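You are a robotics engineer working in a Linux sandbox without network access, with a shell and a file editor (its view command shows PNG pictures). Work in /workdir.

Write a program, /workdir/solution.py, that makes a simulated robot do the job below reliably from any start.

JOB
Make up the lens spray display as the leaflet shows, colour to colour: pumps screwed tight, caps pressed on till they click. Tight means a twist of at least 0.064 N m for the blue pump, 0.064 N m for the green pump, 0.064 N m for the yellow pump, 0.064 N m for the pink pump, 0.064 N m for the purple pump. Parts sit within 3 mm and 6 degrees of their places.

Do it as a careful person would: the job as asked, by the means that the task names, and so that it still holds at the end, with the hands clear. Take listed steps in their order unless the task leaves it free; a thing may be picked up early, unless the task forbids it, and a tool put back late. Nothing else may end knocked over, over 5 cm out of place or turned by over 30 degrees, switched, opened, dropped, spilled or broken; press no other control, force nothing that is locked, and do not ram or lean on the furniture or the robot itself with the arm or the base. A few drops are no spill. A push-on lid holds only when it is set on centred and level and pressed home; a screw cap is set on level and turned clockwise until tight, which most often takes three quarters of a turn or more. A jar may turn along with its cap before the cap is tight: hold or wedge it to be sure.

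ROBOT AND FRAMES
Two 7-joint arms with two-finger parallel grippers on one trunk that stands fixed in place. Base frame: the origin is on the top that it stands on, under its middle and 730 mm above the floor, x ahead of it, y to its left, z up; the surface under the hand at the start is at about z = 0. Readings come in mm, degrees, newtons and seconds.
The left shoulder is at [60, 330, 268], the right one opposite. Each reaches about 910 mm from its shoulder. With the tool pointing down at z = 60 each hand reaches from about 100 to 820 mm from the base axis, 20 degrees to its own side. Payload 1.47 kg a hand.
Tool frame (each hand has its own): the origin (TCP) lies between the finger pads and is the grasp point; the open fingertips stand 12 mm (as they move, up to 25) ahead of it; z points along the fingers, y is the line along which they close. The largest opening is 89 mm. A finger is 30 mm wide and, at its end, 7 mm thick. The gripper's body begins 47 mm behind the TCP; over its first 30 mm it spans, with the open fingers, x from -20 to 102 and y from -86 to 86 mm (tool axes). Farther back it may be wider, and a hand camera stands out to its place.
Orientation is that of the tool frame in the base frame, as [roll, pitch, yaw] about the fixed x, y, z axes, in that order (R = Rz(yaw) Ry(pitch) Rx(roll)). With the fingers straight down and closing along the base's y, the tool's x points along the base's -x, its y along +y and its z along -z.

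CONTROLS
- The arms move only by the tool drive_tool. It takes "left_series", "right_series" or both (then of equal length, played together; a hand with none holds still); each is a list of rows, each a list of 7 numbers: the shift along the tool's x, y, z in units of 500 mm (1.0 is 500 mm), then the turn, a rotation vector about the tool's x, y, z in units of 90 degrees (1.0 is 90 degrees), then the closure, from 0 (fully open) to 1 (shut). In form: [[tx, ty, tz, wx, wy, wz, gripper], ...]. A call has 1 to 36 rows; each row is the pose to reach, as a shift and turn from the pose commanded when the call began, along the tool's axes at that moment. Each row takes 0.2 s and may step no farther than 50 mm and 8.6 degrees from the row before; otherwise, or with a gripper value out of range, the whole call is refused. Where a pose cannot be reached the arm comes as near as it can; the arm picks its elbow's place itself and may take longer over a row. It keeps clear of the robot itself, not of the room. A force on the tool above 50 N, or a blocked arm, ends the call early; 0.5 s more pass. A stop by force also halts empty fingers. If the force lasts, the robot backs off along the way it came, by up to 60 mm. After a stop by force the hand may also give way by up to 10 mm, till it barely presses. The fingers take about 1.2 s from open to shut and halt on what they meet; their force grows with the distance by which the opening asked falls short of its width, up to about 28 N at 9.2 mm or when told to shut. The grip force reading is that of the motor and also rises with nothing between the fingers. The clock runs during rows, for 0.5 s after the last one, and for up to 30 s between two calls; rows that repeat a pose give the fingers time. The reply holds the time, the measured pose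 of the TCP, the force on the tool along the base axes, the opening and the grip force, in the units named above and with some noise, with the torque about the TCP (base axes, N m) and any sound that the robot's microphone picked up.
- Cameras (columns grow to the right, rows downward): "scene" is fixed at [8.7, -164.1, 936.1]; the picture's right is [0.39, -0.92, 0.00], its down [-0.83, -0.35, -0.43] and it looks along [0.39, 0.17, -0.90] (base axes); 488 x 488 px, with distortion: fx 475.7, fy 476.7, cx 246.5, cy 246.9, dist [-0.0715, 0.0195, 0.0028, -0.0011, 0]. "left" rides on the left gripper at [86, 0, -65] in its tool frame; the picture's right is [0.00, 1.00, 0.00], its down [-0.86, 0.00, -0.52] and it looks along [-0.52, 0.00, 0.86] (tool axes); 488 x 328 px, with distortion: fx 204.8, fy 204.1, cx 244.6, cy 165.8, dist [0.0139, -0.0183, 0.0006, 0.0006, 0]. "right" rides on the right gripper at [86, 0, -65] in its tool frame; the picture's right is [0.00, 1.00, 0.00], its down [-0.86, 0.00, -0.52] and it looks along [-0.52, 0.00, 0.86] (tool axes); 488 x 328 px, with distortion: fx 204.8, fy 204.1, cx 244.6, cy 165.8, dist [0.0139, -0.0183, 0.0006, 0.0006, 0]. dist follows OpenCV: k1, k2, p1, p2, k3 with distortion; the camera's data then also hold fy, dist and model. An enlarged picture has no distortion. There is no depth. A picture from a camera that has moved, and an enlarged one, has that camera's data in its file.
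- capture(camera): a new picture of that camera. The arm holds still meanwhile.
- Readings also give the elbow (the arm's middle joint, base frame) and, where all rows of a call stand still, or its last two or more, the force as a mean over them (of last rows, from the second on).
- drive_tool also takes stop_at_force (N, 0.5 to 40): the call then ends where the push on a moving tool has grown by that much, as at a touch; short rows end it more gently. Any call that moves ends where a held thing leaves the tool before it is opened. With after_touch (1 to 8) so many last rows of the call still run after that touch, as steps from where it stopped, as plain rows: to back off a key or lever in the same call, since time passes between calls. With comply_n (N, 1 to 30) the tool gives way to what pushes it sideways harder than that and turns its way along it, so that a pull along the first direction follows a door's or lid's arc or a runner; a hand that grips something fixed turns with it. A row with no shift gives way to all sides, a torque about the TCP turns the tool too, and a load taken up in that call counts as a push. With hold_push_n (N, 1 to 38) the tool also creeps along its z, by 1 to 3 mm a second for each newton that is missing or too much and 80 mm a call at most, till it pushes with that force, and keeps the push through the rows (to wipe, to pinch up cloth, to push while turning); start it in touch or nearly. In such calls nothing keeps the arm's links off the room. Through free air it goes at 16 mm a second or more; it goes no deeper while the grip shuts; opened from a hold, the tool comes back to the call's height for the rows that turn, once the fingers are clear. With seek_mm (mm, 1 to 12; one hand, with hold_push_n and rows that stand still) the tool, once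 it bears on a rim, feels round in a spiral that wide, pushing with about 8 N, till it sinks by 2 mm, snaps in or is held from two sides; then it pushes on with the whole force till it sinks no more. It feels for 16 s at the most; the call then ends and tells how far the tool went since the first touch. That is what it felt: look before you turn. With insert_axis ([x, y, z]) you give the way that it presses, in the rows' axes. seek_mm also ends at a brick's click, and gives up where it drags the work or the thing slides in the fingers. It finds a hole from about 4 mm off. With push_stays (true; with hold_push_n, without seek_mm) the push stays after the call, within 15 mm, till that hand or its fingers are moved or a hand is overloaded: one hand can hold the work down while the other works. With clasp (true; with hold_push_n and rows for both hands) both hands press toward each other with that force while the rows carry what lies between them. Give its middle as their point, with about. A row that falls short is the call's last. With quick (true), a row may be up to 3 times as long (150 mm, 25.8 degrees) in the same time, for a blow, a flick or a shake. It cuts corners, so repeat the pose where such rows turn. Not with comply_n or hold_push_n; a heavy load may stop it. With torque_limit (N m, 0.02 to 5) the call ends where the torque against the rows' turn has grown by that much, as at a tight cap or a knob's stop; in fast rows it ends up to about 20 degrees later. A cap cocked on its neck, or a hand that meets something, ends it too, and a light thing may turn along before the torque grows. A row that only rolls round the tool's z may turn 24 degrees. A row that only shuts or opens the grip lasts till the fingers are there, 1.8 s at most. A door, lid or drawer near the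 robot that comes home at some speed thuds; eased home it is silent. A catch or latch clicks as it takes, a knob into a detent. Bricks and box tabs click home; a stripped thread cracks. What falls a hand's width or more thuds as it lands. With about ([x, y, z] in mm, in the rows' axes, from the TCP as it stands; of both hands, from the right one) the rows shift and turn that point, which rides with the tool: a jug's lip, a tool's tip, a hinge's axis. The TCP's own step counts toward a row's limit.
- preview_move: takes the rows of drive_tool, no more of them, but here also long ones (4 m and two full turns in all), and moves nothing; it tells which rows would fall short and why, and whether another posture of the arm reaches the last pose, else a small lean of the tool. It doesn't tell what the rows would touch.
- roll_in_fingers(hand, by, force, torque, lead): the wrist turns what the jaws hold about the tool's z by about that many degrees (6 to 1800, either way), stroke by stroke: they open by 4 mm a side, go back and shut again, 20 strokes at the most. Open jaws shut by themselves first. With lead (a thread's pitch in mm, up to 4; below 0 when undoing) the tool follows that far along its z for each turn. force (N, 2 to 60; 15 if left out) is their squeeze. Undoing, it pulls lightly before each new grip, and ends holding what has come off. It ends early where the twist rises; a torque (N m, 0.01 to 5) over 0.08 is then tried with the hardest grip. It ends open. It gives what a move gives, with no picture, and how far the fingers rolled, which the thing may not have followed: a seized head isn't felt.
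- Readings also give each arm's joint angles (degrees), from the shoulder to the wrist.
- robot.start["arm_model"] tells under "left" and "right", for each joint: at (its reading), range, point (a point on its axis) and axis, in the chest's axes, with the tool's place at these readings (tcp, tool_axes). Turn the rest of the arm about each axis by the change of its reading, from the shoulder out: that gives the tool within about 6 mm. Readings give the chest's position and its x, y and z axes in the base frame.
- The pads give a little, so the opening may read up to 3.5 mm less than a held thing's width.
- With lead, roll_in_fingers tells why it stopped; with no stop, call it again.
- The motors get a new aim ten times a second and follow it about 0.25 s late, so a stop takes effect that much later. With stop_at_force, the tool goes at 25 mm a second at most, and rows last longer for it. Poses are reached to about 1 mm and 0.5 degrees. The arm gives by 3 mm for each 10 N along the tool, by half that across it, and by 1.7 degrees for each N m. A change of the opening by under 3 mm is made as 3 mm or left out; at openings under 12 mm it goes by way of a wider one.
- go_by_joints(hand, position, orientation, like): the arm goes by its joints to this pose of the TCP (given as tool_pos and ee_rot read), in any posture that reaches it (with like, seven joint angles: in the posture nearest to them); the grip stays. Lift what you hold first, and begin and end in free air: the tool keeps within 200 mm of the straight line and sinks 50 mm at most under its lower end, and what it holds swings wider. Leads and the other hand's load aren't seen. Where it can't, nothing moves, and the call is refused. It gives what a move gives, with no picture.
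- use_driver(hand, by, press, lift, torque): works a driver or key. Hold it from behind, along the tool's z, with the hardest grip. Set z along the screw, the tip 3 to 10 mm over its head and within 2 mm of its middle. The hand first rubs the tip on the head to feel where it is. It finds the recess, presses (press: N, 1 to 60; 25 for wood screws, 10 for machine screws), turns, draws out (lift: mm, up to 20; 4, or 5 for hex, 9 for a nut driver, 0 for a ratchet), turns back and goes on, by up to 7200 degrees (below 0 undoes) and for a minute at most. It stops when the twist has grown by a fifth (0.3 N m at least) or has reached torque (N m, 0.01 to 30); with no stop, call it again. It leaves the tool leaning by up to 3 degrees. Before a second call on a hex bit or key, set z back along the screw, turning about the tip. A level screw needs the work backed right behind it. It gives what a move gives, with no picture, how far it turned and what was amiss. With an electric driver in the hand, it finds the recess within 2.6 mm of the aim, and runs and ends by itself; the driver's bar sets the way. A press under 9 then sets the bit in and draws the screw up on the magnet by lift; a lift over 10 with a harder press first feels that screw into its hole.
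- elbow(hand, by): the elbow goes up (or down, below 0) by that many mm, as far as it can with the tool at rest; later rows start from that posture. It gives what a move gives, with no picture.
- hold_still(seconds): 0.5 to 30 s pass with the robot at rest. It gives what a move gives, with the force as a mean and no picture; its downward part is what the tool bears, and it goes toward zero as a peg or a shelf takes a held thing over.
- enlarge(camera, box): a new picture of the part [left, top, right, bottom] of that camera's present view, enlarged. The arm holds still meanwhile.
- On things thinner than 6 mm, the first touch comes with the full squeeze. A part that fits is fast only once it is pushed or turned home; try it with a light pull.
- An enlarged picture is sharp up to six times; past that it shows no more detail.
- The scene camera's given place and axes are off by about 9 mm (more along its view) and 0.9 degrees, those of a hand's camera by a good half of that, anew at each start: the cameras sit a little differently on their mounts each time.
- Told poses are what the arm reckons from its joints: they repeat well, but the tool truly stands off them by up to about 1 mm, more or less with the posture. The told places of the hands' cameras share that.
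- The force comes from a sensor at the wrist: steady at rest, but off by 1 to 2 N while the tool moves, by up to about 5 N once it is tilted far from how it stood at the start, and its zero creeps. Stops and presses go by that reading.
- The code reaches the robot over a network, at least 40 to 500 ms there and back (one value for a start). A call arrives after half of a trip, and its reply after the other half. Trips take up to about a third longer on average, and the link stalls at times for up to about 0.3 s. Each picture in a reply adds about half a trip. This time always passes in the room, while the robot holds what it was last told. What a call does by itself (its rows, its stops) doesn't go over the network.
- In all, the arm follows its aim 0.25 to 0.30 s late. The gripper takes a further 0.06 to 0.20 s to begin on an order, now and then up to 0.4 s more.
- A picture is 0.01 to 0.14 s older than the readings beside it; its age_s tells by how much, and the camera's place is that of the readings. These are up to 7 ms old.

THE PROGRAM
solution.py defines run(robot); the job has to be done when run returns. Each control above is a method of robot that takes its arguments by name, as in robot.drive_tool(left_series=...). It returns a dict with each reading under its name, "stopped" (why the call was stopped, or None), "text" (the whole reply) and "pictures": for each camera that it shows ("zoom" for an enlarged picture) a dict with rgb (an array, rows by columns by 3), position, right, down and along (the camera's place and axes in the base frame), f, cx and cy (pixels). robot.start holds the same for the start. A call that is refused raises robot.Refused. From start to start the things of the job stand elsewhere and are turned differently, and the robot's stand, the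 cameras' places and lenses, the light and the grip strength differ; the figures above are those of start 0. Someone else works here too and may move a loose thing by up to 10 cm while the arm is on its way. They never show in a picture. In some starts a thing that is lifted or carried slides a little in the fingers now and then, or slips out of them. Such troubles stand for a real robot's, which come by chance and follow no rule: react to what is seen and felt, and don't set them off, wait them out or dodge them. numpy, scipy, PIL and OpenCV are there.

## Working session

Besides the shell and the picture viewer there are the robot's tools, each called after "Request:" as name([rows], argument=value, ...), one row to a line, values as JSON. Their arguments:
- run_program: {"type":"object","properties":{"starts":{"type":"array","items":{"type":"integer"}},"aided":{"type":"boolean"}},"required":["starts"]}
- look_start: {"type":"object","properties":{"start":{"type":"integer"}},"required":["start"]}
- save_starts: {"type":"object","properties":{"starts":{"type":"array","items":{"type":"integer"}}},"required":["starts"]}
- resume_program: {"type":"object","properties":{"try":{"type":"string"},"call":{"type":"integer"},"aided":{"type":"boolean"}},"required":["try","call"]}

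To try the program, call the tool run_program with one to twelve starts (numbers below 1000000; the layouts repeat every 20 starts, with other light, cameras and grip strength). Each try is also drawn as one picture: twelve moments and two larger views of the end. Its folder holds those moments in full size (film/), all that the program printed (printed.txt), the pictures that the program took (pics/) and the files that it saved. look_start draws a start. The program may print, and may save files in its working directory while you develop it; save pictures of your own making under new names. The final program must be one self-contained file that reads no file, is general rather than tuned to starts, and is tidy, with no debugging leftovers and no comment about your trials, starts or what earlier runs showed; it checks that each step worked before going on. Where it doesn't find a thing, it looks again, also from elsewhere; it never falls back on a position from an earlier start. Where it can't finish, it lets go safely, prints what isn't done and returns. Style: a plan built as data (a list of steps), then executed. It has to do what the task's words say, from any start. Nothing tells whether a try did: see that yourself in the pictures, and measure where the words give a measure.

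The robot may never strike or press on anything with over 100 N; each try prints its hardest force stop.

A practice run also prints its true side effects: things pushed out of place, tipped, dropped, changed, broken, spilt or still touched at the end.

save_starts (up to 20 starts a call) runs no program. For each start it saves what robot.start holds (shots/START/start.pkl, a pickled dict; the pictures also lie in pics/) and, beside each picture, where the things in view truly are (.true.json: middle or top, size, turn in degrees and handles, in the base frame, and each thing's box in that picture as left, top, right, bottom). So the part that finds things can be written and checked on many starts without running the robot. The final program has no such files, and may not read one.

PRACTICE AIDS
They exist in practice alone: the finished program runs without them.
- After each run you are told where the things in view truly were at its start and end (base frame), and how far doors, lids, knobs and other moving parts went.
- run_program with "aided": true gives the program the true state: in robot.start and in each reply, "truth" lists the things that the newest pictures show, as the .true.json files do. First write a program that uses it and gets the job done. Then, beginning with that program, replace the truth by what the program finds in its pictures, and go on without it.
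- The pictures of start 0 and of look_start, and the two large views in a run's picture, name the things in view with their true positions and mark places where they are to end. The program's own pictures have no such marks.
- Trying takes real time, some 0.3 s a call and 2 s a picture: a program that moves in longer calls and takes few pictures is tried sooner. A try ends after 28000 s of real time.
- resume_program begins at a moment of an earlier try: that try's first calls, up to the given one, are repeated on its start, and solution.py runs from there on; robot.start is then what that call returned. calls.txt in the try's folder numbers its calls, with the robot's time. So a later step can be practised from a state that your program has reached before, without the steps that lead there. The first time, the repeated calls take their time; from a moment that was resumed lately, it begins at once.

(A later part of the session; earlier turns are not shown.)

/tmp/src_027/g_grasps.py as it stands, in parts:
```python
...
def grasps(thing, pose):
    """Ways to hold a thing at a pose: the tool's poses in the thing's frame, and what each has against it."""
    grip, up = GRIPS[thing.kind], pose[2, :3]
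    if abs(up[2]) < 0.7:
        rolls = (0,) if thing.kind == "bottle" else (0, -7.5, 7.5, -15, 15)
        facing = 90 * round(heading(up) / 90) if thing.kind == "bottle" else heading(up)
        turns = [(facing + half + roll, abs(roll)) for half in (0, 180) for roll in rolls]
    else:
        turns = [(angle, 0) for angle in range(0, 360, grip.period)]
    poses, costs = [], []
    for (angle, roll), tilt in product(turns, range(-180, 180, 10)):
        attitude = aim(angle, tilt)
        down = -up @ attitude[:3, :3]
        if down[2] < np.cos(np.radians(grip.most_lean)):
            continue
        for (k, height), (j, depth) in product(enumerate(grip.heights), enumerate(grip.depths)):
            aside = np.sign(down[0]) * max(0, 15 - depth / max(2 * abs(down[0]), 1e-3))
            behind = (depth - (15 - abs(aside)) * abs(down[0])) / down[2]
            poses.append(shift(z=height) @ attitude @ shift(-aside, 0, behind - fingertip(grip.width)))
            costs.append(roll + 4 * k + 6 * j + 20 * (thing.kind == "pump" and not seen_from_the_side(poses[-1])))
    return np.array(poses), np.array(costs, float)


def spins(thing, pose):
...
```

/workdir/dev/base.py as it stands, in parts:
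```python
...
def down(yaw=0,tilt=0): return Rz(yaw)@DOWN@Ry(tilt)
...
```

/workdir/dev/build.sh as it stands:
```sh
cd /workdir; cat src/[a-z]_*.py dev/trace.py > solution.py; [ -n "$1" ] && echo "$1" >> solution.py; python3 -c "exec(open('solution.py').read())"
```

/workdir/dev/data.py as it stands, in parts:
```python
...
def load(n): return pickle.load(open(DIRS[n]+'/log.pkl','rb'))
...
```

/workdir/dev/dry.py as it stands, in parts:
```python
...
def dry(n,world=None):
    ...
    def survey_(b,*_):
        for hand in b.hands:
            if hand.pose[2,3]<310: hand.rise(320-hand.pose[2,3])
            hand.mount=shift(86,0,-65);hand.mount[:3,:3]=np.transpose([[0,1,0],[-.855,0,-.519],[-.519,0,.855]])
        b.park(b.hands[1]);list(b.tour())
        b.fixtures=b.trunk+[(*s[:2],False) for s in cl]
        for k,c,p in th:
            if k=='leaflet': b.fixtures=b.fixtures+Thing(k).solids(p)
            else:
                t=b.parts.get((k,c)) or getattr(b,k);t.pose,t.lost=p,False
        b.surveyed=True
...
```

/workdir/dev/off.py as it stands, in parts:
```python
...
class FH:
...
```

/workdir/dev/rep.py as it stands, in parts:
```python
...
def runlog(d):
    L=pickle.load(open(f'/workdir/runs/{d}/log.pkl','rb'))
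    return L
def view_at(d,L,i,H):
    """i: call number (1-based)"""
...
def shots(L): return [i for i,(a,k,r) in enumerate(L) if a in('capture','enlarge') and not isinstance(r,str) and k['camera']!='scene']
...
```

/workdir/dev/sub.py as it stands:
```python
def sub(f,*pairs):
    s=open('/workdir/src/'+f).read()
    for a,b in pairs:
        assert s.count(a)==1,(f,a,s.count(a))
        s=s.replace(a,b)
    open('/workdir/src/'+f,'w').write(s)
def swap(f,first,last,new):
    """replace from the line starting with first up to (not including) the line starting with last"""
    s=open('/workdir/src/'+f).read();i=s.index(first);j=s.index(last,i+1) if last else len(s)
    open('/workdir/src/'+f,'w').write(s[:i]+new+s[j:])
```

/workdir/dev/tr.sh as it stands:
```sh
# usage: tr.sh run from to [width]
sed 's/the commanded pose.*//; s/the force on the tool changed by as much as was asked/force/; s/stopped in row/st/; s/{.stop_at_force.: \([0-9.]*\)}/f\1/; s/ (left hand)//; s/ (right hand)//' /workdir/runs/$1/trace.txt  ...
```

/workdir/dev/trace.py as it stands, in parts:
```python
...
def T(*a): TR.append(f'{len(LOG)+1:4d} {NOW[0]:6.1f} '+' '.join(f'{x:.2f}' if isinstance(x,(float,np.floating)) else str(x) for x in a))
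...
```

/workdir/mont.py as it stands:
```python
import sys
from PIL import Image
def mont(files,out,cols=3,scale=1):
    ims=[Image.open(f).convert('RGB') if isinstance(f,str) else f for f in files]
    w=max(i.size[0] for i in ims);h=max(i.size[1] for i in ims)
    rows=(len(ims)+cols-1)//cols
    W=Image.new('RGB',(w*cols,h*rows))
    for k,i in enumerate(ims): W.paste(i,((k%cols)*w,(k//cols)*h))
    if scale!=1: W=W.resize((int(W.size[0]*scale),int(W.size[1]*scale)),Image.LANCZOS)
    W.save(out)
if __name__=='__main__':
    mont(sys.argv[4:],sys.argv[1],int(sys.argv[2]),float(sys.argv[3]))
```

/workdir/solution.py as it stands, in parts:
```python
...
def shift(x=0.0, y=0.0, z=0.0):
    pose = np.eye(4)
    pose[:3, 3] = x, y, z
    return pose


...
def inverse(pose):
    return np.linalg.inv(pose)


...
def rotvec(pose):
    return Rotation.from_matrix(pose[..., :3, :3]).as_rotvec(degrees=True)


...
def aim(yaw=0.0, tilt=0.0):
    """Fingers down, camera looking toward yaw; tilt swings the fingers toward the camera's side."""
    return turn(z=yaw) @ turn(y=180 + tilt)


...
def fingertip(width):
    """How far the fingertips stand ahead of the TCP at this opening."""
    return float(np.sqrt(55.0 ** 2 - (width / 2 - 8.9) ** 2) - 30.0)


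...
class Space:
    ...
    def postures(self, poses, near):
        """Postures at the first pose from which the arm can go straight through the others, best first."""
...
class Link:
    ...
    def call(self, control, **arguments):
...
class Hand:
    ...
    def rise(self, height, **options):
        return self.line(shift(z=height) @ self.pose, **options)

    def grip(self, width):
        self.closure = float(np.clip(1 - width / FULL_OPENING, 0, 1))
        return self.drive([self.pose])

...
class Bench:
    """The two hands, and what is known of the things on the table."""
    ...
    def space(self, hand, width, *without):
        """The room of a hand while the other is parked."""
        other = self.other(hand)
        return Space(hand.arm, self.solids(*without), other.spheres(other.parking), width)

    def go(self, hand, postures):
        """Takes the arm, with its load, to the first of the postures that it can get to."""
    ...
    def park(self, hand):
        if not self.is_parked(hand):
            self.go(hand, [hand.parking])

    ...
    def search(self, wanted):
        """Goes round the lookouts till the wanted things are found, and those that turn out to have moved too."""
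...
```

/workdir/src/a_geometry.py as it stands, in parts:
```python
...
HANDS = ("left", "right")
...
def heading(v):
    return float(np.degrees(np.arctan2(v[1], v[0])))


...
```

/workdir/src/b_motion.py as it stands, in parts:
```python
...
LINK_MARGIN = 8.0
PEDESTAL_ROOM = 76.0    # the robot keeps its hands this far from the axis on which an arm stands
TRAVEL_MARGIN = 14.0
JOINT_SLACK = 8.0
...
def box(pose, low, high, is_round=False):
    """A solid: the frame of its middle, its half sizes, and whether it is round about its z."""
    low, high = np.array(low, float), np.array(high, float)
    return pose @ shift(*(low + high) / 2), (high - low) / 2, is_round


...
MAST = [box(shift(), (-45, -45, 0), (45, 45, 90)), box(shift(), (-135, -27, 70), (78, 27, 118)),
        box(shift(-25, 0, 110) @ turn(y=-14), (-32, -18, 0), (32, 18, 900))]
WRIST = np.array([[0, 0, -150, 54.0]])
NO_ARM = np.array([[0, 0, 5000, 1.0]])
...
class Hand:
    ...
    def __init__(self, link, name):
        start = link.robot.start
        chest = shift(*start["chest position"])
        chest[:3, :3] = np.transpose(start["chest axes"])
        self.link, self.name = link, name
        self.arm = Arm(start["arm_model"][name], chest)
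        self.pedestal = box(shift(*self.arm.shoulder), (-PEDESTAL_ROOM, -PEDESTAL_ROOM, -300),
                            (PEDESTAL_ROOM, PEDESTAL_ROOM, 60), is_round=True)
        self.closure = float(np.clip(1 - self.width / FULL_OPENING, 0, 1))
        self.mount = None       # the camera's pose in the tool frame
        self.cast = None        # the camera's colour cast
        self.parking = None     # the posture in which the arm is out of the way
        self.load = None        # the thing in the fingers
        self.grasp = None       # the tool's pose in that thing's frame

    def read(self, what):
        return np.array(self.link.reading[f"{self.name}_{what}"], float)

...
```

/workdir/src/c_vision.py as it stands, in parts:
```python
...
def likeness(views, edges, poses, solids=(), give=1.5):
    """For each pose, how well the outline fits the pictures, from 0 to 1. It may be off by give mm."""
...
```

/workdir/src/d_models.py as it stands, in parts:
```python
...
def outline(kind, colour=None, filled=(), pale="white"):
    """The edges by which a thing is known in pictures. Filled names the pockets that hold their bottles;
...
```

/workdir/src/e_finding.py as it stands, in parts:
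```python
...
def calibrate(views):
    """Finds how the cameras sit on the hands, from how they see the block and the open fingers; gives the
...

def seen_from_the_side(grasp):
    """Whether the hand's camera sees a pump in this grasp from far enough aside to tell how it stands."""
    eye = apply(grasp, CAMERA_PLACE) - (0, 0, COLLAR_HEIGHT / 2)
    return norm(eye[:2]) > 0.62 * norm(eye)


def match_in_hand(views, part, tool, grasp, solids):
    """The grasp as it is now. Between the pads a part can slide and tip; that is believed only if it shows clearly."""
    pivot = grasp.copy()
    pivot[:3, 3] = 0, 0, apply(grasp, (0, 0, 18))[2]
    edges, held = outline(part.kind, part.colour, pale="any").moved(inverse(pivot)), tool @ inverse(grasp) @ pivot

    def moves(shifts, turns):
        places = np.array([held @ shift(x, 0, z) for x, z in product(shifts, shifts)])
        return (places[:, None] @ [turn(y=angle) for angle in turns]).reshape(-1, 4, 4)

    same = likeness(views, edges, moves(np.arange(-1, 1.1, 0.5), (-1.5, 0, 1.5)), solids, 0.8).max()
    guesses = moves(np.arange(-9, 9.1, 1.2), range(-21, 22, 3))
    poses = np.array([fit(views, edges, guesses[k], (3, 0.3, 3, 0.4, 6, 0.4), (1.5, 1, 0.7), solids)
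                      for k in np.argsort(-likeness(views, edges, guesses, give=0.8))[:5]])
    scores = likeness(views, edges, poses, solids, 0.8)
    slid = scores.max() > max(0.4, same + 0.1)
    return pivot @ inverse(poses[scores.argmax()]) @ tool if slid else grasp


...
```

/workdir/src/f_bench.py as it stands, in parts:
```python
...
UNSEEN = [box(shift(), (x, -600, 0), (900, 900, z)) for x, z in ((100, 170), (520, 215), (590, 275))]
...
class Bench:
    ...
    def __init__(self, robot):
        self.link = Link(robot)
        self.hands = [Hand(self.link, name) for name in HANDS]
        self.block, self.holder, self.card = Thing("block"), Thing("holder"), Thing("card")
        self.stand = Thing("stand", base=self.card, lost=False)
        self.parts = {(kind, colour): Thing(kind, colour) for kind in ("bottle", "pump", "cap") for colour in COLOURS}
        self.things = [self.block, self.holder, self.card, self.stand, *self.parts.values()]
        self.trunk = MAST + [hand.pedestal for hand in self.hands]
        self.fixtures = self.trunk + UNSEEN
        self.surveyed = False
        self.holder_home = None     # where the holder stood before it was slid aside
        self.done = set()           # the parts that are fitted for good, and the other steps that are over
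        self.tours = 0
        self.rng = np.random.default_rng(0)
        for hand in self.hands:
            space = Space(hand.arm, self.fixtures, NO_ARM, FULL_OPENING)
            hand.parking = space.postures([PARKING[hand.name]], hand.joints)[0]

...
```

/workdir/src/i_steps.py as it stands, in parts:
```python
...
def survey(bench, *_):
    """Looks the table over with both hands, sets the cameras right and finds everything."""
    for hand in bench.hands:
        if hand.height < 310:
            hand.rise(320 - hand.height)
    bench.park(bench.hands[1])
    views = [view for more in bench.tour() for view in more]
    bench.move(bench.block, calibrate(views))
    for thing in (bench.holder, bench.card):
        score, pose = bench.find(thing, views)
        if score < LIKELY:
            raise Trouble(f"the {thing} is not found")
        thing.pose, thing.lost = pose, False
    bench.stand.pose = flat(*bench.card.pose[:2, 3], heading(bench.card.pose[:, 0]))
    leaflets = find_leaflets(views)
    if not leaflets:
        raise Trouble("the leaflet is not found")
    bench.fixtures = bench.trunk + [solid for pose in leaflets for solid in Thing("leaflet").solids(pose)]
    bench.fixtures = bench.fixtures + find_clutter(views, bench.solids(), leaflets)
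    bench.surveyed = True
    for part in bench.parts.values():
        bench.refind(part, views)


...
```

```bash
cd /workdir; bash dev/tr.sh 027_start49 50 70 200 | grep -v sight; python3 - <<'E'
import pickle
L=pickle.load(open('/workdir/runs/027_start41/log.pkl','rb'))
for i in (151,159,167): print([x for x in L[i][2]['text'].split('\n') if 'reach' in x])
import glob
for d in sorted(glob.glob('/workdir/runs/0*')):
    try: t=open(d+'/calls.txt').read()
    except: continue
    if 'preview' in t: print(d)
E
python3 mont.py /tmp/a.png 2 1.5 runs/027_start41/pics/{131,132}_*.png runs/027_start49/pics/{055,056}_*.png
```

```text
  53  119.3   refind block 0.87 2 [ 0.3 -0.6 -0.   0.   0.   0.1]  err [-1.5  0.6 -0.7] tilt 0/0
  53  119.3   offset blue bottle 0.83 -0.52 [315.0, 163.0, 47.0] 0
  53  119.3 STEP seat bottle (green bottle) 1
  53  119.3 TAKE green bottle left lean 30 30 at [ 89.1 241.9   0. ]
  57  124.5   refind green bottle 0.89 2 [ 0.8  0.1 -0.   0.   0.   0.6]  err [ 0.9  1.  -0.5] tilt 0/0
  58  130.3     l drive f5 [ 89.8 234.7  70.2] w 52.10 F [-0.9  1.7  0.8] M [-0.27, -0.14, -0.09] []
  59  132.1   gripped 28.10 [ 0.2  0.  -0.4  0.  -0.   0. ]
  62  135.8   refind block 0.81 1 [-0.1  1.9 -0.   0.  -0.   0.1]  err [ 0.4  0.9 -0.7] tilt 0/0
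  63  140.5     l drive f4 [320.3 106.9 107.9] w 28.10 F [-0.9  1.6  0.5] M [-0.24, -0.14, -0.07] []
  65  140.5   in hand green bottle same err [-0.4  1.1  0.2] tilt 0/1
  65  140.5   refind block 0.86 2 [-0.8 -1.   0.   0.   0.  -0.4]  err [-0.7  1.6 -0.7] tilt 0/0
  66  143.9     l drive f3 [321.2 106.1  96.7] w 28.10 F [-0.9  1.9  1.3] M [-0.24, -0.1, -0.07] ["st 7: force; 
  67  148.1     l drive {'hold_push_n': 5, 'seek_mm': 3} [321.2 106.1  78.3] w 28.10 F [-0.8  1.6  1.1] M [-0.24, -0.12, -0.06] ['the left tool went since the first touch: [0.1, 0.0, -18.4]', 'st 3: i
  68  149.3     l drive f3 [321.2 106.   78.3] w 28.10 F [-0.9  1.6  1.3] M [-0.24, -0.13, -0.06] ["st 2: force; 
["left hand out of reach, approached as far as the arm can: row 5 (row 5: the arm would meet the robot's body; short by 27.0 mm and 0.0 degrees)"]
["left hand out of reach, approached as far as the arm can: row 4 (row 4: the arm would meet the robot's body; short by 18.0 mm and 0.0 degrees)"]
["left hand out of reach, approached as far as the arm can: row 4 (row 4: the arm would meet the robot's body; short by 9.0 mm and 0.0 degrees)"]
/workdir/runs/003_start2Traceback (most recent call last):
  File "/workdir/mont.py", line 12, in <module>
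    mont(sys.argv[4:],sys.argv[1],int(sys.argv[2]),float(sys.argv[3]))
    ~~~~^^^^^^^^^^^^^^^^^^^^^^^^^^^^^^^^^^^^^^^^^^^^^^^^^^^^^^^^^^^^^^
  File "/workdir/mont.py", line 4, in mont
    ims=[Image.open(f).convert('RGB') if isinstance(f,str) else f for f in files]
         ~~~~~~~~~~^^^
    fp = builtins.open(filename, "rb")
FileNotFoundError: [Errno 2] No such file or directory: 'runs/027_start49/pics/056_*.png'
```

View /tmp/a.png

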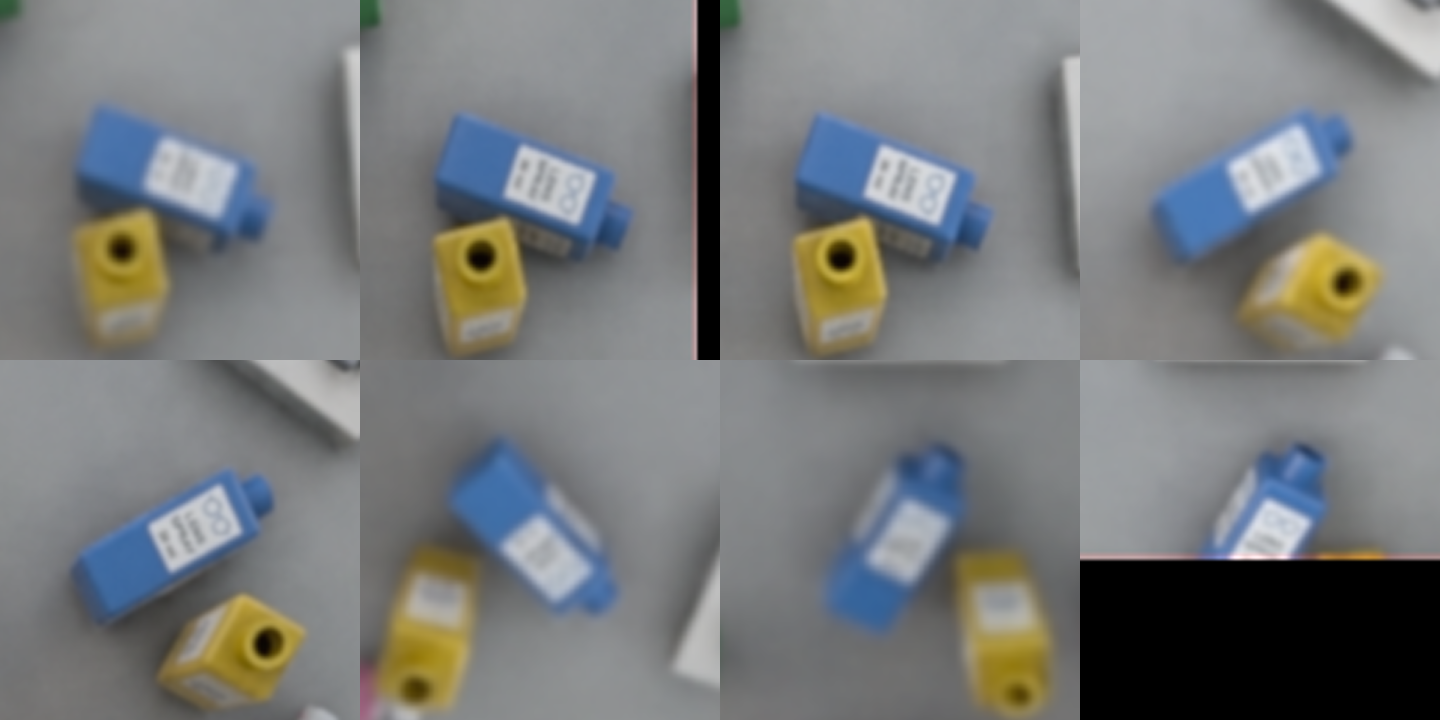

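```bash
cd /workdir; grep -n -i preview runs/003_start2/calls.txt | head -5; grep -n -i -B3 -A12 preview runs/003_start2/solution.py | head -50; grep -i -E 'posture|short|preview|reach' runs/003_start2/printed.txt | head -10 | cut -c1-600
```

```text
3:3 2.7 s preview_move
47-    r=b.move('left',[300,150,300],down(0))
48-    print(r['text']); print(r.keys()); print(r['pictures'].keys() if 'pictures' in r else None)
49-    r=b.call('capture',camera='left'); print(r['text']); print(r.keys())
50:    r=b.call('preview_move',left_series=[[0.5,0,0.5,0,0,0,0],[0.5,0.3,0.5,0,0,0,0],[-2,0,0,0,0,0,0]]); print(r['text']); print(r)
51-    # left camera looks at the right gripper from the side
52-    b.move('right',[330,-100,330],down(0))
53-    b.move('left',[330,200,380],Rz(-90)@DOWN@Ry(-45))
54-    r=b.call('capture',camera='left')
55-    r=b.call('capture',camera='right')
56-    r=b.call('capture',camera='scene')
57-    r=b.call('enlarge',camera='left',box=[150,50,340,240]); print(r['text'])
58-    b.save()
left hand would fall short: row 2, 3 (row 2: joint 4 at its end (1 is at the shoulder); short by 140.0 mm and 0.0 degrees; no clear posture reaches the last pose from here)
{'stopped': None, 'text': 'left hand would fall short: row 2, 3 (row 2: joint 4 at its end (1 is at the shoulder); short by 140.0 mm and 0.0 degrees; no clear posture reaches the last pose from here)', 'left hand would fall short': 'row 2, 3 (row 2: joint 4 at its end (1 is at the shoulder); short by 140.0 mm and 0.0 degrees; no clear posture reaches the last pose from here)', 'truth': [{'name': 'counter block', 'centre': [330.0, -30.0, 14.0], 'size': [260.0, 80.0, 28.0], 'yaw': -90.0, 'tilt': 0, 'foot_top_z': [0.0, 28.0]}, {'name': 'blue bottle', 'centre': [401.0, 178.0, 39.0], 'size': [28.0,
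left t 9.2 -> [327.8 195.2 375.4] err [-2.2 -4.8 -4.6] [-2.12  2.62 -5.87] w 88.8 gf 0.0 F [0.7, 1.9, 0.2] M [-0.19, 0.07, -0.07] None ['left hand out of reach, approached as far as the arm can: row 15 (row 15: joint 2, 7 at its end (1 is at the shoulder); short by 6.0 mm and 7.0 degrees)', "left joints allow a turn about the tool's z of: [0.0, -360.0]"]
```

```bash
cd /workdir; cat src/[a-z]_*.py > solution.py; cat >> solution.py <<'E'

import re
def run(robot):
    b=Bench(robot);L,R=b.hands
    for h in b.hands:
        if h.height<310: h.rise(320-h.height)
    b.park(R);b.park(L)
    out=[]
    def probe(h,poses):
        st=inverse(h.pose)@np.array(poses)
        rows=np.c_[st[:,:3,3]/500,rotvec(st)/90,np.full(len(st),h.closure)]
        t=b.link.call('preview_move',**{h.name+'_series':rows.round(6).tolist()})['text']
        m=re.search(r'short: row (\d+)',t)
        return (int(m.group(1))-1 if m else None),t
    sp=b.space(R,0)
    b.go(R,sp.postures([shift(250,140,300)@aim(-45,-30)],R.joints))
    for w in (0,52):
      R.grip(w)
      for az in (-110,-90,-65,-45,-25,0):
        line=[]
        for z in (40,70,85,100,130,200):
            u=np.array([np.cos(np.radians(az)),np.sin(np.radians(az)),0]);A=aim(az,-35)
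            rs=np.arange(116,49,-2)
            P=[shift(*(np.array([60,330,z])+u*r))@A@shift(z=-fingertip(w)) for r in rs]
            k,t=probe(R,[shift(z=120)@P[0]]+P)
            why=re.search(r'row \d+: ([^;]*)',t)
            line.append(f'{z}:{None if k is None else rs[max(k-1,0)]}{"" if k is None else why.group(1)[-4:]}')
        print(w,az,*line)
    print(t)
E
```

```text
(no output)
```

Request:
run_program(starts=[2], aided=true)

```text
start 2: the program ran to its end; ended at 50 s after 79 calls; force stops 0; side effects: none; picture: runs/028_start2/film.png
truly, at the start (base frame, mm): counter block middle [330.0, -30.0, 14.0], turned -90.0 degrees; blue bottle middle [401.0, 178.0, 39.0], turned 44.0 degrees; green bottle middle [108.0, 142.0, 39.0], turned -178.0 degrees; yellow bottle middle [348.0, 221.0, 39.0], turned -76.0 degrees; pink bottle middle [445.0, 262.0, 39.0], turned 110.0 degrees; purple bottle middle [246.0, 195.0, 39.0], turned -147.0 degrees; header card middle [330.0, -253.0, 83.0], turned 0.0 degrees; blue pump middle [156.0, 211.0, 12.0], turned -24.0 degrees; blue cap middle [436.0, -311.0, 12.0], turned 51.0 degrees; green pump middle [171.0, -241.0, 12.0], turned 77.0 degrees; green cap middle [281.0, -195.0, 12.0], turned 25.0 degrees; yellow pump middle [234.0, -15.0, 12.0], turned 3.0 degrees; yellow cap middle [243.0, 59.0, 12.0], turned -6.0 degrees; pink pump middle [410.0, 94.0, 12.0], turned -69.0 degrees; pink cap middle [154.0, -59.0, 12.0], turned 90.0 degrees; purple pump middle [106.0, -30.0, 12.0], turned -89.0 degrees
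truly, at the end (base frame, mm): counter block middle [330.0, -30.0, 14.0], turned -90.0 degrees; blue bottle middle [401.0, 178.0, 39.0], turned 44.0 degrees; green bottle middle [108.0, 142.0, 39.0], turned -178.0 degrees; yellow bottle middle [348.0, 221.0, 39.0], turned -76.0 degrees; pink bottle middle [445.0, 262.0, 39.0], turned 110.0 degrees; purple bottle middle [246.0, 195.0, 39.0], turned -147.0 degrees; header card middle [330.0, -253.0, 83.0], turned 0.0 degrees; blue pump middle [156.0, 211.0, 12.0], turned -24.0 degrees; green pump middle [171.0, -241.0, 12.0], turned 77.0 degrees; green cap middle [281.0, -195.0, 12.0], turned 25.0 degrees; yellow pump middle [234.0, -15.0, 12.0], turned 3.0 degrees; yellow cap middle [243.0, 59.0, 12.0], turned -6.0 degrees; pink pump middle [410.0, 94.0, 12.0], turned -69.0 degrees; pink cap middle [154.0, -59.0, 12.0], turned 90.0 degrees; purple pump middle [106.0, -30.0, 12.0], turned -89.0 degrees; purple cap middle [164.0, 289.0, 12.0], turned 177.0 degrees
0 -110 40:116 arm 70:116 arm 85:116 arm 100:116 arm 130:116 arm 200:116 arm
0 -90 40:116 arm 70:116 arm 85:116 arm 100:116 arm 130:116 arm 200:116 arm
0 -65 40:116 arm 70:116 arm 85:116 arm 100:116 arm 130:116 arm 200:116 arm
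0 -45 40:116 arm 70:116 arm 85:116 arm 100:116 arm 130:116 arm 200:116 arm
0 -25 40:116 arm 70:116 arm 85:116 arm 100:116 arm 130:116 arm 200:116 arm
0 0 40:116 arm 70:116 arm 85:116 arm 100:116 arm 130:116 arm 200:116 arm
52 -110 40:116 arm 70:116 arm 85:116 arm 100:116 arm 130:116 arm 200:116 arm
52 -90 40:116 arm 70:116 arm 85:116 arm 100:116 arm 130:116 arm 200:116 arm
52 -65 40:116 arm 70:116 arm 85:116 arm 100:116 arm 130:116 arm 200:116 arm
52 -45 40:116 arm 70:116 arm 85:116 arm 100:116 arm 130:116 arm 200:116 arm
52 -25 40:116 arm 70:116 arm 85:116 arm 100:116 arm 130:116 arm 200:116 arm
52 0 40:116 arm 70:116 arm 85:116 arm 100:116 arm 130:116 arm 200:116 arm
right hand would fall short: row 1, 2, 3, 4, 5, 6, 7, 8, 9, 10, 11, 12, 13, 14, 15, 16, 17, 18, 19, 20, 21, 22, 23, 24, 25, 26, 27, 28, 29, 30, 31, 32, 33, 34, 35 (row 1: the arm would meet the other arm; short by 59.0 mm and 13.0 degrees; no clear posture reaches the last pose from here)
```

```bash
cd /workdir; head -12 runs/028_start2/calls.txt | cut -c1-200; ls runs/028_start2/film
```

```text
1 1.2 s drive_tool
2 2.4 s drive_tool
3 8.4 s go_by_joints
4 14.7 s go_by_joints
5 19.1 s go_by_joints
6 21.3 s drive_tool
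7 21.7 s preview_move
8 22.1 s preview_move
9 22.5 s preview_move
10 22.8 s preview_move
11 23.2 s preview_move
12 23.6 s preview_move
00_0s.png
01_8s.png
02_15s.png
03_15s.png
04_21s.png
05_27s.png
06_32s.png
07_37s.png
08_42s.png
09_42s.png
10_47s.png
11_50s.png
```

View /workdir/runs/028_start2/film.png

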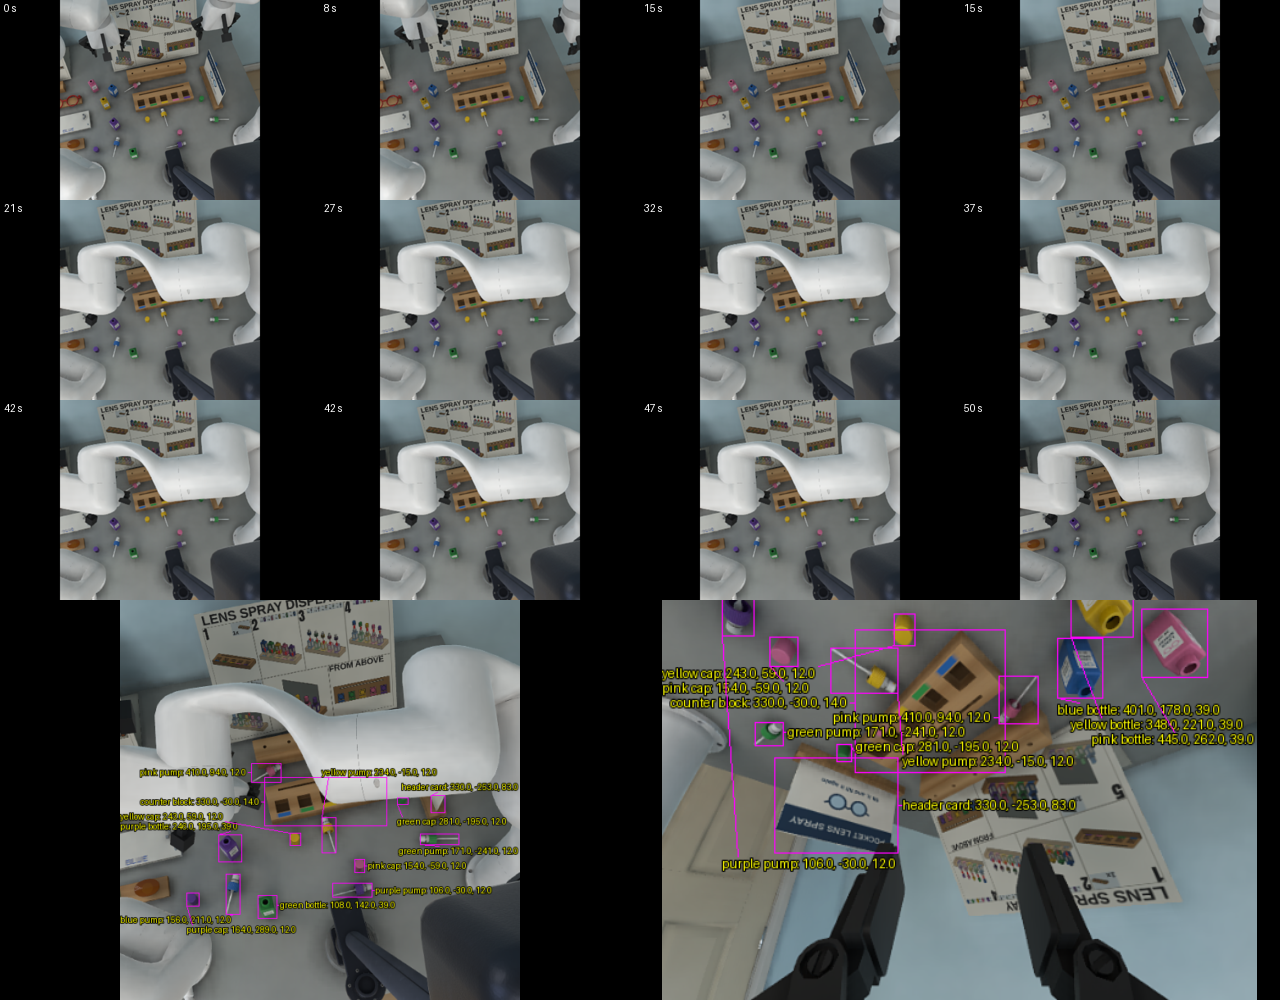

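```bash
cd /workdir; sed -i 's/aim(-45,-30)/aim(120,-30)/; s/A=aim(az,-35)/A=aim(az+180,-35)/; s/shift(250,140,300)/shift(220,140,260)/' solution.py; tail -16 solution.py | head -5
```

```text
        return (int(m.group(1))-1 if m else None),t
    sp=b.space(R,0)
    b.go(R,sp.postures([shift(220,140,260)@aim(120,-30)],R.joints))
    for w in (0,52):
      R.grip(w)
```

Request:
run_program(starts=[2], aided=true)

```text
start 2: the program ran to its end; ended at 48 s after 79 calls; force stops 0; side effects: none; picture: runs/029_start2/film.png
truly, at the start (base frame, mm): counter block middle [330.0, -30.0, 14.0], turned -90.0 degrees; blue bottle middle [401.0, 178.0, 39.0], turned 44.0 degrees; green bottle middle [108.0, 142.0, 39.0], turned -178.0 degrees; yellow bottle middle [348.0, 221.0, 39.0], turned -76.0 degrees; pink bottle middle [445.0, 262.0, 39.0], turned 110.0 degrees; purple bottle middle [246.0, 195.0, 39.0], turned -147.0 degrees; header card middle [330.0, -253.0, 83.0], turned 0.0 degrees; blue pump middle [156.0, 211.0, 12.0], turned -24.0 degrees; blue cap middle [436.0, -311.0, 12.0], turned 51.0 degrees; green pump middle [171.0, -241.0, 12.0], turned 77.0 degrees; green cap middle [281.0, -195.0, 12.0], turned 25.0 degrees; yellow pump middle [234.0, -15.0, 12.0], turned 3.0 degrees; yellow cap middle [243.0, 59.0, 12.0], turned -6.0 degrees; pink pump middle [410.0, 94.0, 12.0], turned -69.0 degrees; pink cap middle [154.0, -59.0, 12.0], turned 90.0 degrees; purple pump middle [106.0, -30.0, 12.0], turned -89.0 degrees
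truly, at the end (base frame, mm): counter block middle [330.0, -30.0, 14.0], turned -90.0 degrees; blue bottle middle [401.0, 178.0, 39.0], turned 44.0 degrees; green bottle middle [108.0, 142.0, 39.0], turned -178.0 degrees; yellow bottle middle [348.0, 221.0, 39.0], turned -76.0 degrees; pink bottle middle [445.0, 262.0, 39.0], turned 110.0 degrees; purple bottle middle [246.0, 195.0, 39.0], turned -147.0 degrees; header card middle [330.0, -253.0, 83.0], turned 0.0 degrees; blue pump middle [156.0, 211.0, 12.0], turned -24.0 degrees; blue cap middle [436.0, -311.0, 12.0], turned 51.0 degrees; green pump middle [171.0, -241.0, 12.0], turned 77.0 degrees; green cap middle [281.0, -195.0, 12.0], turned 25.0 degrees; yellow pump middle [234.0, -15.0, 12.0], turned 3.0 degrees; yellow cap middle [243.0, 59.0, 12.0], turned -6.0 degrees; pink pump middle [410.0, 94.0, 12.0], turned -69.0 degrees; pink cap middle [154.0, -59.0, 12.0], turned 90.0 degrees; purple pump middle [106.0, -30.0, 12.0], turned -89.0 degrees
0 -110 40:116body 70:116body 85:116body 100:116body 130:116body 200:116body
0 -90 40:76body 70:116body 85:116body 100:116body 130:92 arm 200:94 arm
0 -65 40:82body 70:82body 85:76body 100:72body 130:72body 200:74 arm
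0 -45 40:88body 70:88body 85:82body 100:76body 130:76body 200:76 arm
0 -25 40:92body 70:92body 85:86body 100:80body 130:116 arm 200:116 arm
0 0 40:116 arm 70:116 arm 85:116 arm 100:116 arm 130:116 arm 200:116 arm
52 -110 40:116body 70:116body 85:116body 100:116 arm 130:116 arm 200:116 arm
52 -90 40:116body 70:116body 85:116body 100:116 arm 130:116 arm 200:116 arm
52 -65 40:82body 70:82body 85:76body 100:70body 130:70body 200:70 arm
52 -45 40:88body 70:88body 85:80body 100:74body 130:74body 200:72 arm
52 -25 40:90body 70:90body 85:82body 100:76body 130:116 arm 200:116 arm
52 0 40:116 arm 70:116 arm 85:116 arm 100:116 arm 130:116 arm 200:116 arm
right hand would fall short: row 1, 2, 3, 4, 5, 6, 7, 8, 9, 10, 11, 12, 13, 14, 15, 16, 17, 18, 19, 20, 21, 22, 23, 24, 25, 26, 27, 28, 29, 30, 31, 32, 33, 34, 35 (row 1: the arm would meet the other arm; short by 75.0 mm and 22.0 degrees; no clear posture reaches the last pose from here)
```

```bash
cd /workdir; cat > /tmp/ed.py <<'E'
exec(open('/workdir/dev/sub.py').read())
sub('b_motion.py',('''PEDESTAL_ROOM = 76.0    # the robot keeps its hands this far from the axis on which an arm stands
''',''),
('''        self.pedestal = box(shift(*self.arm.shoulder), (-PEDESTAL_ROOM, -PEDESTAL_ROOM, -300),
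                            (PEDESTAL_ROOM, PEDESTAL_ROOM, 60), is_round=True)
''',''),
('''WRIST = np.array''','''# The arms' pedestals, as wide as the robot takes them to be when it keeps clear of itself.
PEDESTALS = [box(shift(73, y), (-radius, -radius, 0), (radius, radius, top), is_round=True)
             for y in (-333, 333) for radius, top in ((70, 95), (60, 330))]
WRIST = np.array'''))
sub('f_bench.py',('self.trunk = MAST + [hand.pedestal for hand in self.hands]\n        self.fixtures = self.trunk + UNSEEN','self.fixtures = MAST + PEDESTALS + UNSEEN'))
sub('i_steps.py',('bench.trunk + [solid','MAST + PEDESTALS + [solid'))
s=open('/workdir/dev/dry.py').read().replace("b.fixtures=b.trunk+","b.fixtures=MAST+PEDESTALS+");open('/workdir/dev/dry.py','w').write(s)
E
python3 /tmp/ed.py; export OMP_NUM_THREADS=1 OPENBLAS_NUM_THREADS=1; (python3 dev/dry.py 21 23 24 29 22 | cut -c1-500) & cat > /tmp/c1.py <<'E'
exec(open('/workdir/dev/rep.py').read())
for d in sorted(os.path.basename(x) for x in glob.glob('runs/02[67]_start*')):
    L=runlog(d);H={n:FH(n) for n in HANDS}
    V=[view_at(d,L,i,H) for i in shots(L)[:24]];T={}
    for v in V: T.update(v.truth)
    t0=time.time()
    try: b=calibrate(V)
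    except Trouble as e: print(d,e);continue
    t=T['counter block'];print(d,b[:3,3]-t['centre']+(0,0,14),round(heading(b[:,0])-t['yaw'],1),round(likeness(V,outline('block'),b[None])[0],2),round(time.time()-t0,1))
E
python3 /tmp/c1.py; wait
```

```text
026_start20 [ 0.    0.27 -0.4 ] -0.2 0.85 1.5
026_start22 [-0.19  0.69 -0.28] 0.2 0.88 1.6
026_start25 [-0.06  0.24 -0.45] 0.0 0.86 1.4
026_start30 [ 0.21  0.18 -0.67] -0.3 0.88 1.7
027_start40 [-0.14  0.05 -0.44] -0.2 0.89 1.6
027_start41 [-0.01  0.45 -0.47] -0.0 0.89 1.6
027_start42 [ 0.29 -0.13 -0.45] -0.1 0.88 1.7
027_start43 [ 0.3  -0.08 -0.2 ] -0.0 0.85 1.6
027_start44 [ 0.04  0.03 -0.27] -0.0 0.86 1.7
027_start45 [-0.    0.76 -0.02] -0.1 0.82 1.4
027_start46 [-0.62  0.08 -0.51] 0.1 0.88 1.7
027_start47 [-0.73  0.35 -0.23] 0.4 0.87 1.7
027_start48 [-0.67  0.29 -0.4 ] -0.3 0.87 1.6
027_start49 [-0.45  0.81 -0.72] 0.1 0.83 1.7
027_start50 [ 0.71 -0.3  -0.32] -0.2 0.85 1.7
027_start51 [ 0.45  0.15 -0.05] -0.3 0.86 1.4
21 cpu 13 sim 653 ok | ASIDE yellow cap; green pump:r 8/90 g9.1/6.8; !fit pump (yellow pump): the yellow pump is hard to get at; pink pump:r 8/90 g9.6/6.8; SLIDE [48.  0.]; SLIDE [-48.  -0.]
23 cpu 12 sim 514 UNDONE ['seat bottle (pink bottle): no hand can get at the pink bottle', 'fit pump (pink pump): its bottle is not in its pocket', 'press cap (pink cap): its pump is not screwed on'] | !seat bottle (pink bottle): the pink bottle is hard to get at; !seat bottle (pink bottle): no hand can get at the pink bottle; !seat bottle (pink bottle): no hand can get at the pink bottle; !seat bottle (pink bottle): no hand can get at the pink bottle; !seat bottle (pink bottle): no hand can get
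24 cpu 15 sim 644 ok | !fit pump (green pump): the green pump is hard to get at; yellow pump:l 12/80 g8.5/6.7; pink pump:l 8/90 g10.0/6.8; !fit pump (purple pump): the purple pump is hard to get at; SLIDE [ -8. 100.]; green pump:l 20/70 g9.7/6.8; SLIDE [-44.  36.]; purple pump:l 8/90 g6.9/6.8; SLIDE [  52. -136.]
29 cpu 13 sim 620 ok | !seat bottle (green bottle): the green bottle is hard to get at; green bottle:r 30/30 g1.8/5.5; blue pump:r 1/90 g10.0/4.1; !fit pump (green pump): the green pump is hard to get at; pink pump:l 8/90 g14.1/6.8; SLIDE [-24. -20.]; SLIDE [24. 20.]
22 cpu 12 sim 619 ok | yellow pump:r 11/80 g9.3/6.7; !fit pump (pink pump): the pink pump is hard to get at; purple pump:l 22/70 g10.4/6.1; SLIDE [  8. -60.]; pink pump:r 11/80 g10.9/6.7; SLIDE [-8. 60.]
```

```bash
cd /workdir; cat > /tmp/ed.py <<'E'
exec(open('/workdir/dev/sub.py').read())
swap('g_grasps.py','        for (k, height), (j, depth) in product','    return np.array(poses), np.array(costs','''        for (k, height), (j, depth) in product(enumerate(grip.heights), enumerate(grip.depths)):
            snug = np.sign(down[0]) * max(0, 15 - depth / max(2 * abs(down[0]), 1e-3))
            for aside in [snug] + [aside for aside in (-9, 9) if abs(aside - snug) > 4]:
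                behind = (depth - 15 * abs(down[0]) + aside * down[0]) / down[2]
                if behind > 3 or aside == snug:
                    poses.append(shift(z=height) @ attitude @ shift(-aside, 0, behind - fingertip(grip.width)))
                    costs.append(roll + 4 * k + 6 * j + 15 * (aside != snug))
''')
swap('e_finding.py','def seen_from_the_side','def match_in_hand','')
E
python3 /tmp/ed.py; bash dev/build.sh; time bash dev/alldry.sh 420
```

```text
20 cpu 13 sim 605 ok | yellow pump:l 10/80 g5.5/6.7; purple pump:r 0/90 g6.6/6.7
21 cpu 13 sim 635 ok | blue pump:l 21/70 g12.8/6.4; green pump:r 13/80 g8.4/6.7; !fit pump (yellow pump): the yellow pump is hard to get at; pink pump:r 8/90 g9.6/6.8; SLIDE [48.  0.]; SLIDE [-48.  -0.]
22 cpu 13 sim 617 ok | yellow pump:r 11/80 g9.3/6.7; !fit pump (pink pump): the pink pump is hard to get at; purple pump:l 22/70 g10.4/6.1; SLIDE [  8. -60.]; pink pump:r 11/80 g10.9/6.7; SLIDE [-8. 60.]
23 cpu 17 sim 637 ok | green pump:l 19/70 g11.1/6.8; yellow pump:l 11/80 g10.3/6.7; !fit pump (pink pump): the pink pump is hard to get at; !fit pump (purple pump): the purple pump is hard to get at; ASIDE pink pump; pink pump:l 10/80 g10.0/6.7; ASIDE purple pump; purple pump:r 10/80 g10.0/6.7
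24 cpu 16 sim 641 ok | !fit pump (green pump): the green pump is hard to get at; yellow pump:l 12/80 g8.5/6.7; pink pump:l 21/70 g8.7/6.5; !fit pump (purple pump): the purple pump is hard to get at; SLIDE [ -8. 100.]; green pump:l 20/70 g9.7/6.8; SLIDE [-44.  36.]; purple pump:l 13/80 g6.9/6.7; SLIDE [  52. -136.]
25 cpu 14 sim 599 ok | !fit pump (blue pump): the blue pump is hard to get at; green pump:l 1/90 g4.5/4.1; pink pump:l 11/80 g6.3/6.7; purple pump:r 21/70 g9.3/6.4; SLIDE [48.  0.]; blue pump:l 21/70 g10.4/6.4; SLIDE [-48.  -0.]
26 cpu 14 sim 643 ok | blue pump:l 20/70 g6.8/6.8; !fit pump (green pump): the green pump is hard to get at; yellow pump:l 13/80 g4.9/6.7; !fit pump (purple pump): the purple pump is hard to get at; SLIDE [-32.  -0.]; green pump:l 14/80 g5.3/6.1; ASIDE purple pump; purple pump:r 15/90 g8.5/6.7; SLIDE [32.  0.]
27 cpu 12 sim 612 ok | blue pump:r 10/80 g8.7/6.7; yellow pump:r 8/90 g5.3/7.4
28 cpu 15 sim 631 ok | green pump:r 11/80 g6.9/6.7; !fit pump (yellow pump): the yellow pump is hard to get at; pink pump:l 1/90 g23.9/4.1; ASIDE yellow pump; yellow pump:r 8/90 g10.5/6.9
29 cpu 13 sim 608 ok | blue pump:l 11/80 g6.4/6.7; !fit pump (green pump): the green pump is hard to get at; pink pump:l 11/80 g11.1/6.7; SLIDE [-24. -20.]; green pump:l 10/80 g4.5/6.7; SLIDE [24. 20.]
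30 cpu 13 sim 576 ok | green pump:r 21/70 g8.3/6.6; yellow pump:r 18/80 g6.4/4.7; pink pump:r 20/70 g9.7/6.8; purple pump:r 10/80 g9.9/6.7
32 cpu 14 sim 651 ok | blue pump:r 11/80 g7.9/6.7; !fit pump (green pump): the green pump is hard to get at; yellow pump:r 11/80 g7.9/6.7; !fit pump (pink pump): the pink pump is hard to get at; purple pump:r 20/70 g9.0/6.8; ASIDE green pump; SLIDE [ -16. -160.]; pink pump:r 10/80 g10.3/6.7; SLIDE [ 16. 160.]
33 cpu 13 sim 589 ok | blue pump:l 8/90 g5.3/6.8; pink pump:l 15/90 g7.9/6.7
34 cpu 12 sim 621 ok | blue pump:r 22/70 g9.8/6.1; green pump:l 21/70 g11.3/6.5; yellow pump:r 13/80 g8.3/6.7; !fit pump (pink pump): the pink pump is hard to get at; stroke purple pump 150.0; SLIDE [-40.   0.]; pink pump:r 20/70 g6.0/6.8; SLIDE [40. -0.]
35 cpu 14 sim 589 ok | green pump:r 10/80 g8.2/6.7; pink pump:r 12/80 g6.4/6.7; purple pump:r 10/80 g7.2/6.7
36 cpu 18 sim 651 ok | blue pump:l 20/70 g11.5/6.8; !fit pump (green pump): the green pump is hard to get at; yellow pump:l 20/70 g9.9/6.8; !fit pump (pink pump): the pink pump is hard to get at; ASIDE green pump; green pump:l 20/70 g10.2/6.8; SLIDE [48. -0.]; pink pump:r 21/70 g11.1/6.8; SLIDE [-48.   0.]
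37 cpu 13 sim 603 ok | blue pump:l 15/90 g5.9/4.1; yellow pump:l 21/70 g8.9/6.5; pink pump:r 20/70 g10.0/6.8; purple pump:r 15/90 g8.7/6.7
38 cpu 15 sim 642 ok | !fit pump (blue pump): the blue pump is hard to get at; green pump:l 21/70 g11.5/6.4; !fit pump (yellow pump): the yellow pump is hard to get at; purple pump:r 20/70 g9.9/6.8; ASIDE blue pump; blue pump:l 20/70 g10.2/6.8; SLIDE [-8. 60.]; yellow pump:l 12/80 g8.4/6.7; SLIDE [  8. -60.]
39 cpu 13 sim 617 ok | green pump:r 8/90 g12.3/6.9; yellow pump:l 15/90 g4.0/6.7; pink pump:r 11/80 g10.3/6.1; purple pump:l 15/90 g4.3/4.1
real	2m20.878s
user	4m18.328s
sys	0m4.892s
```

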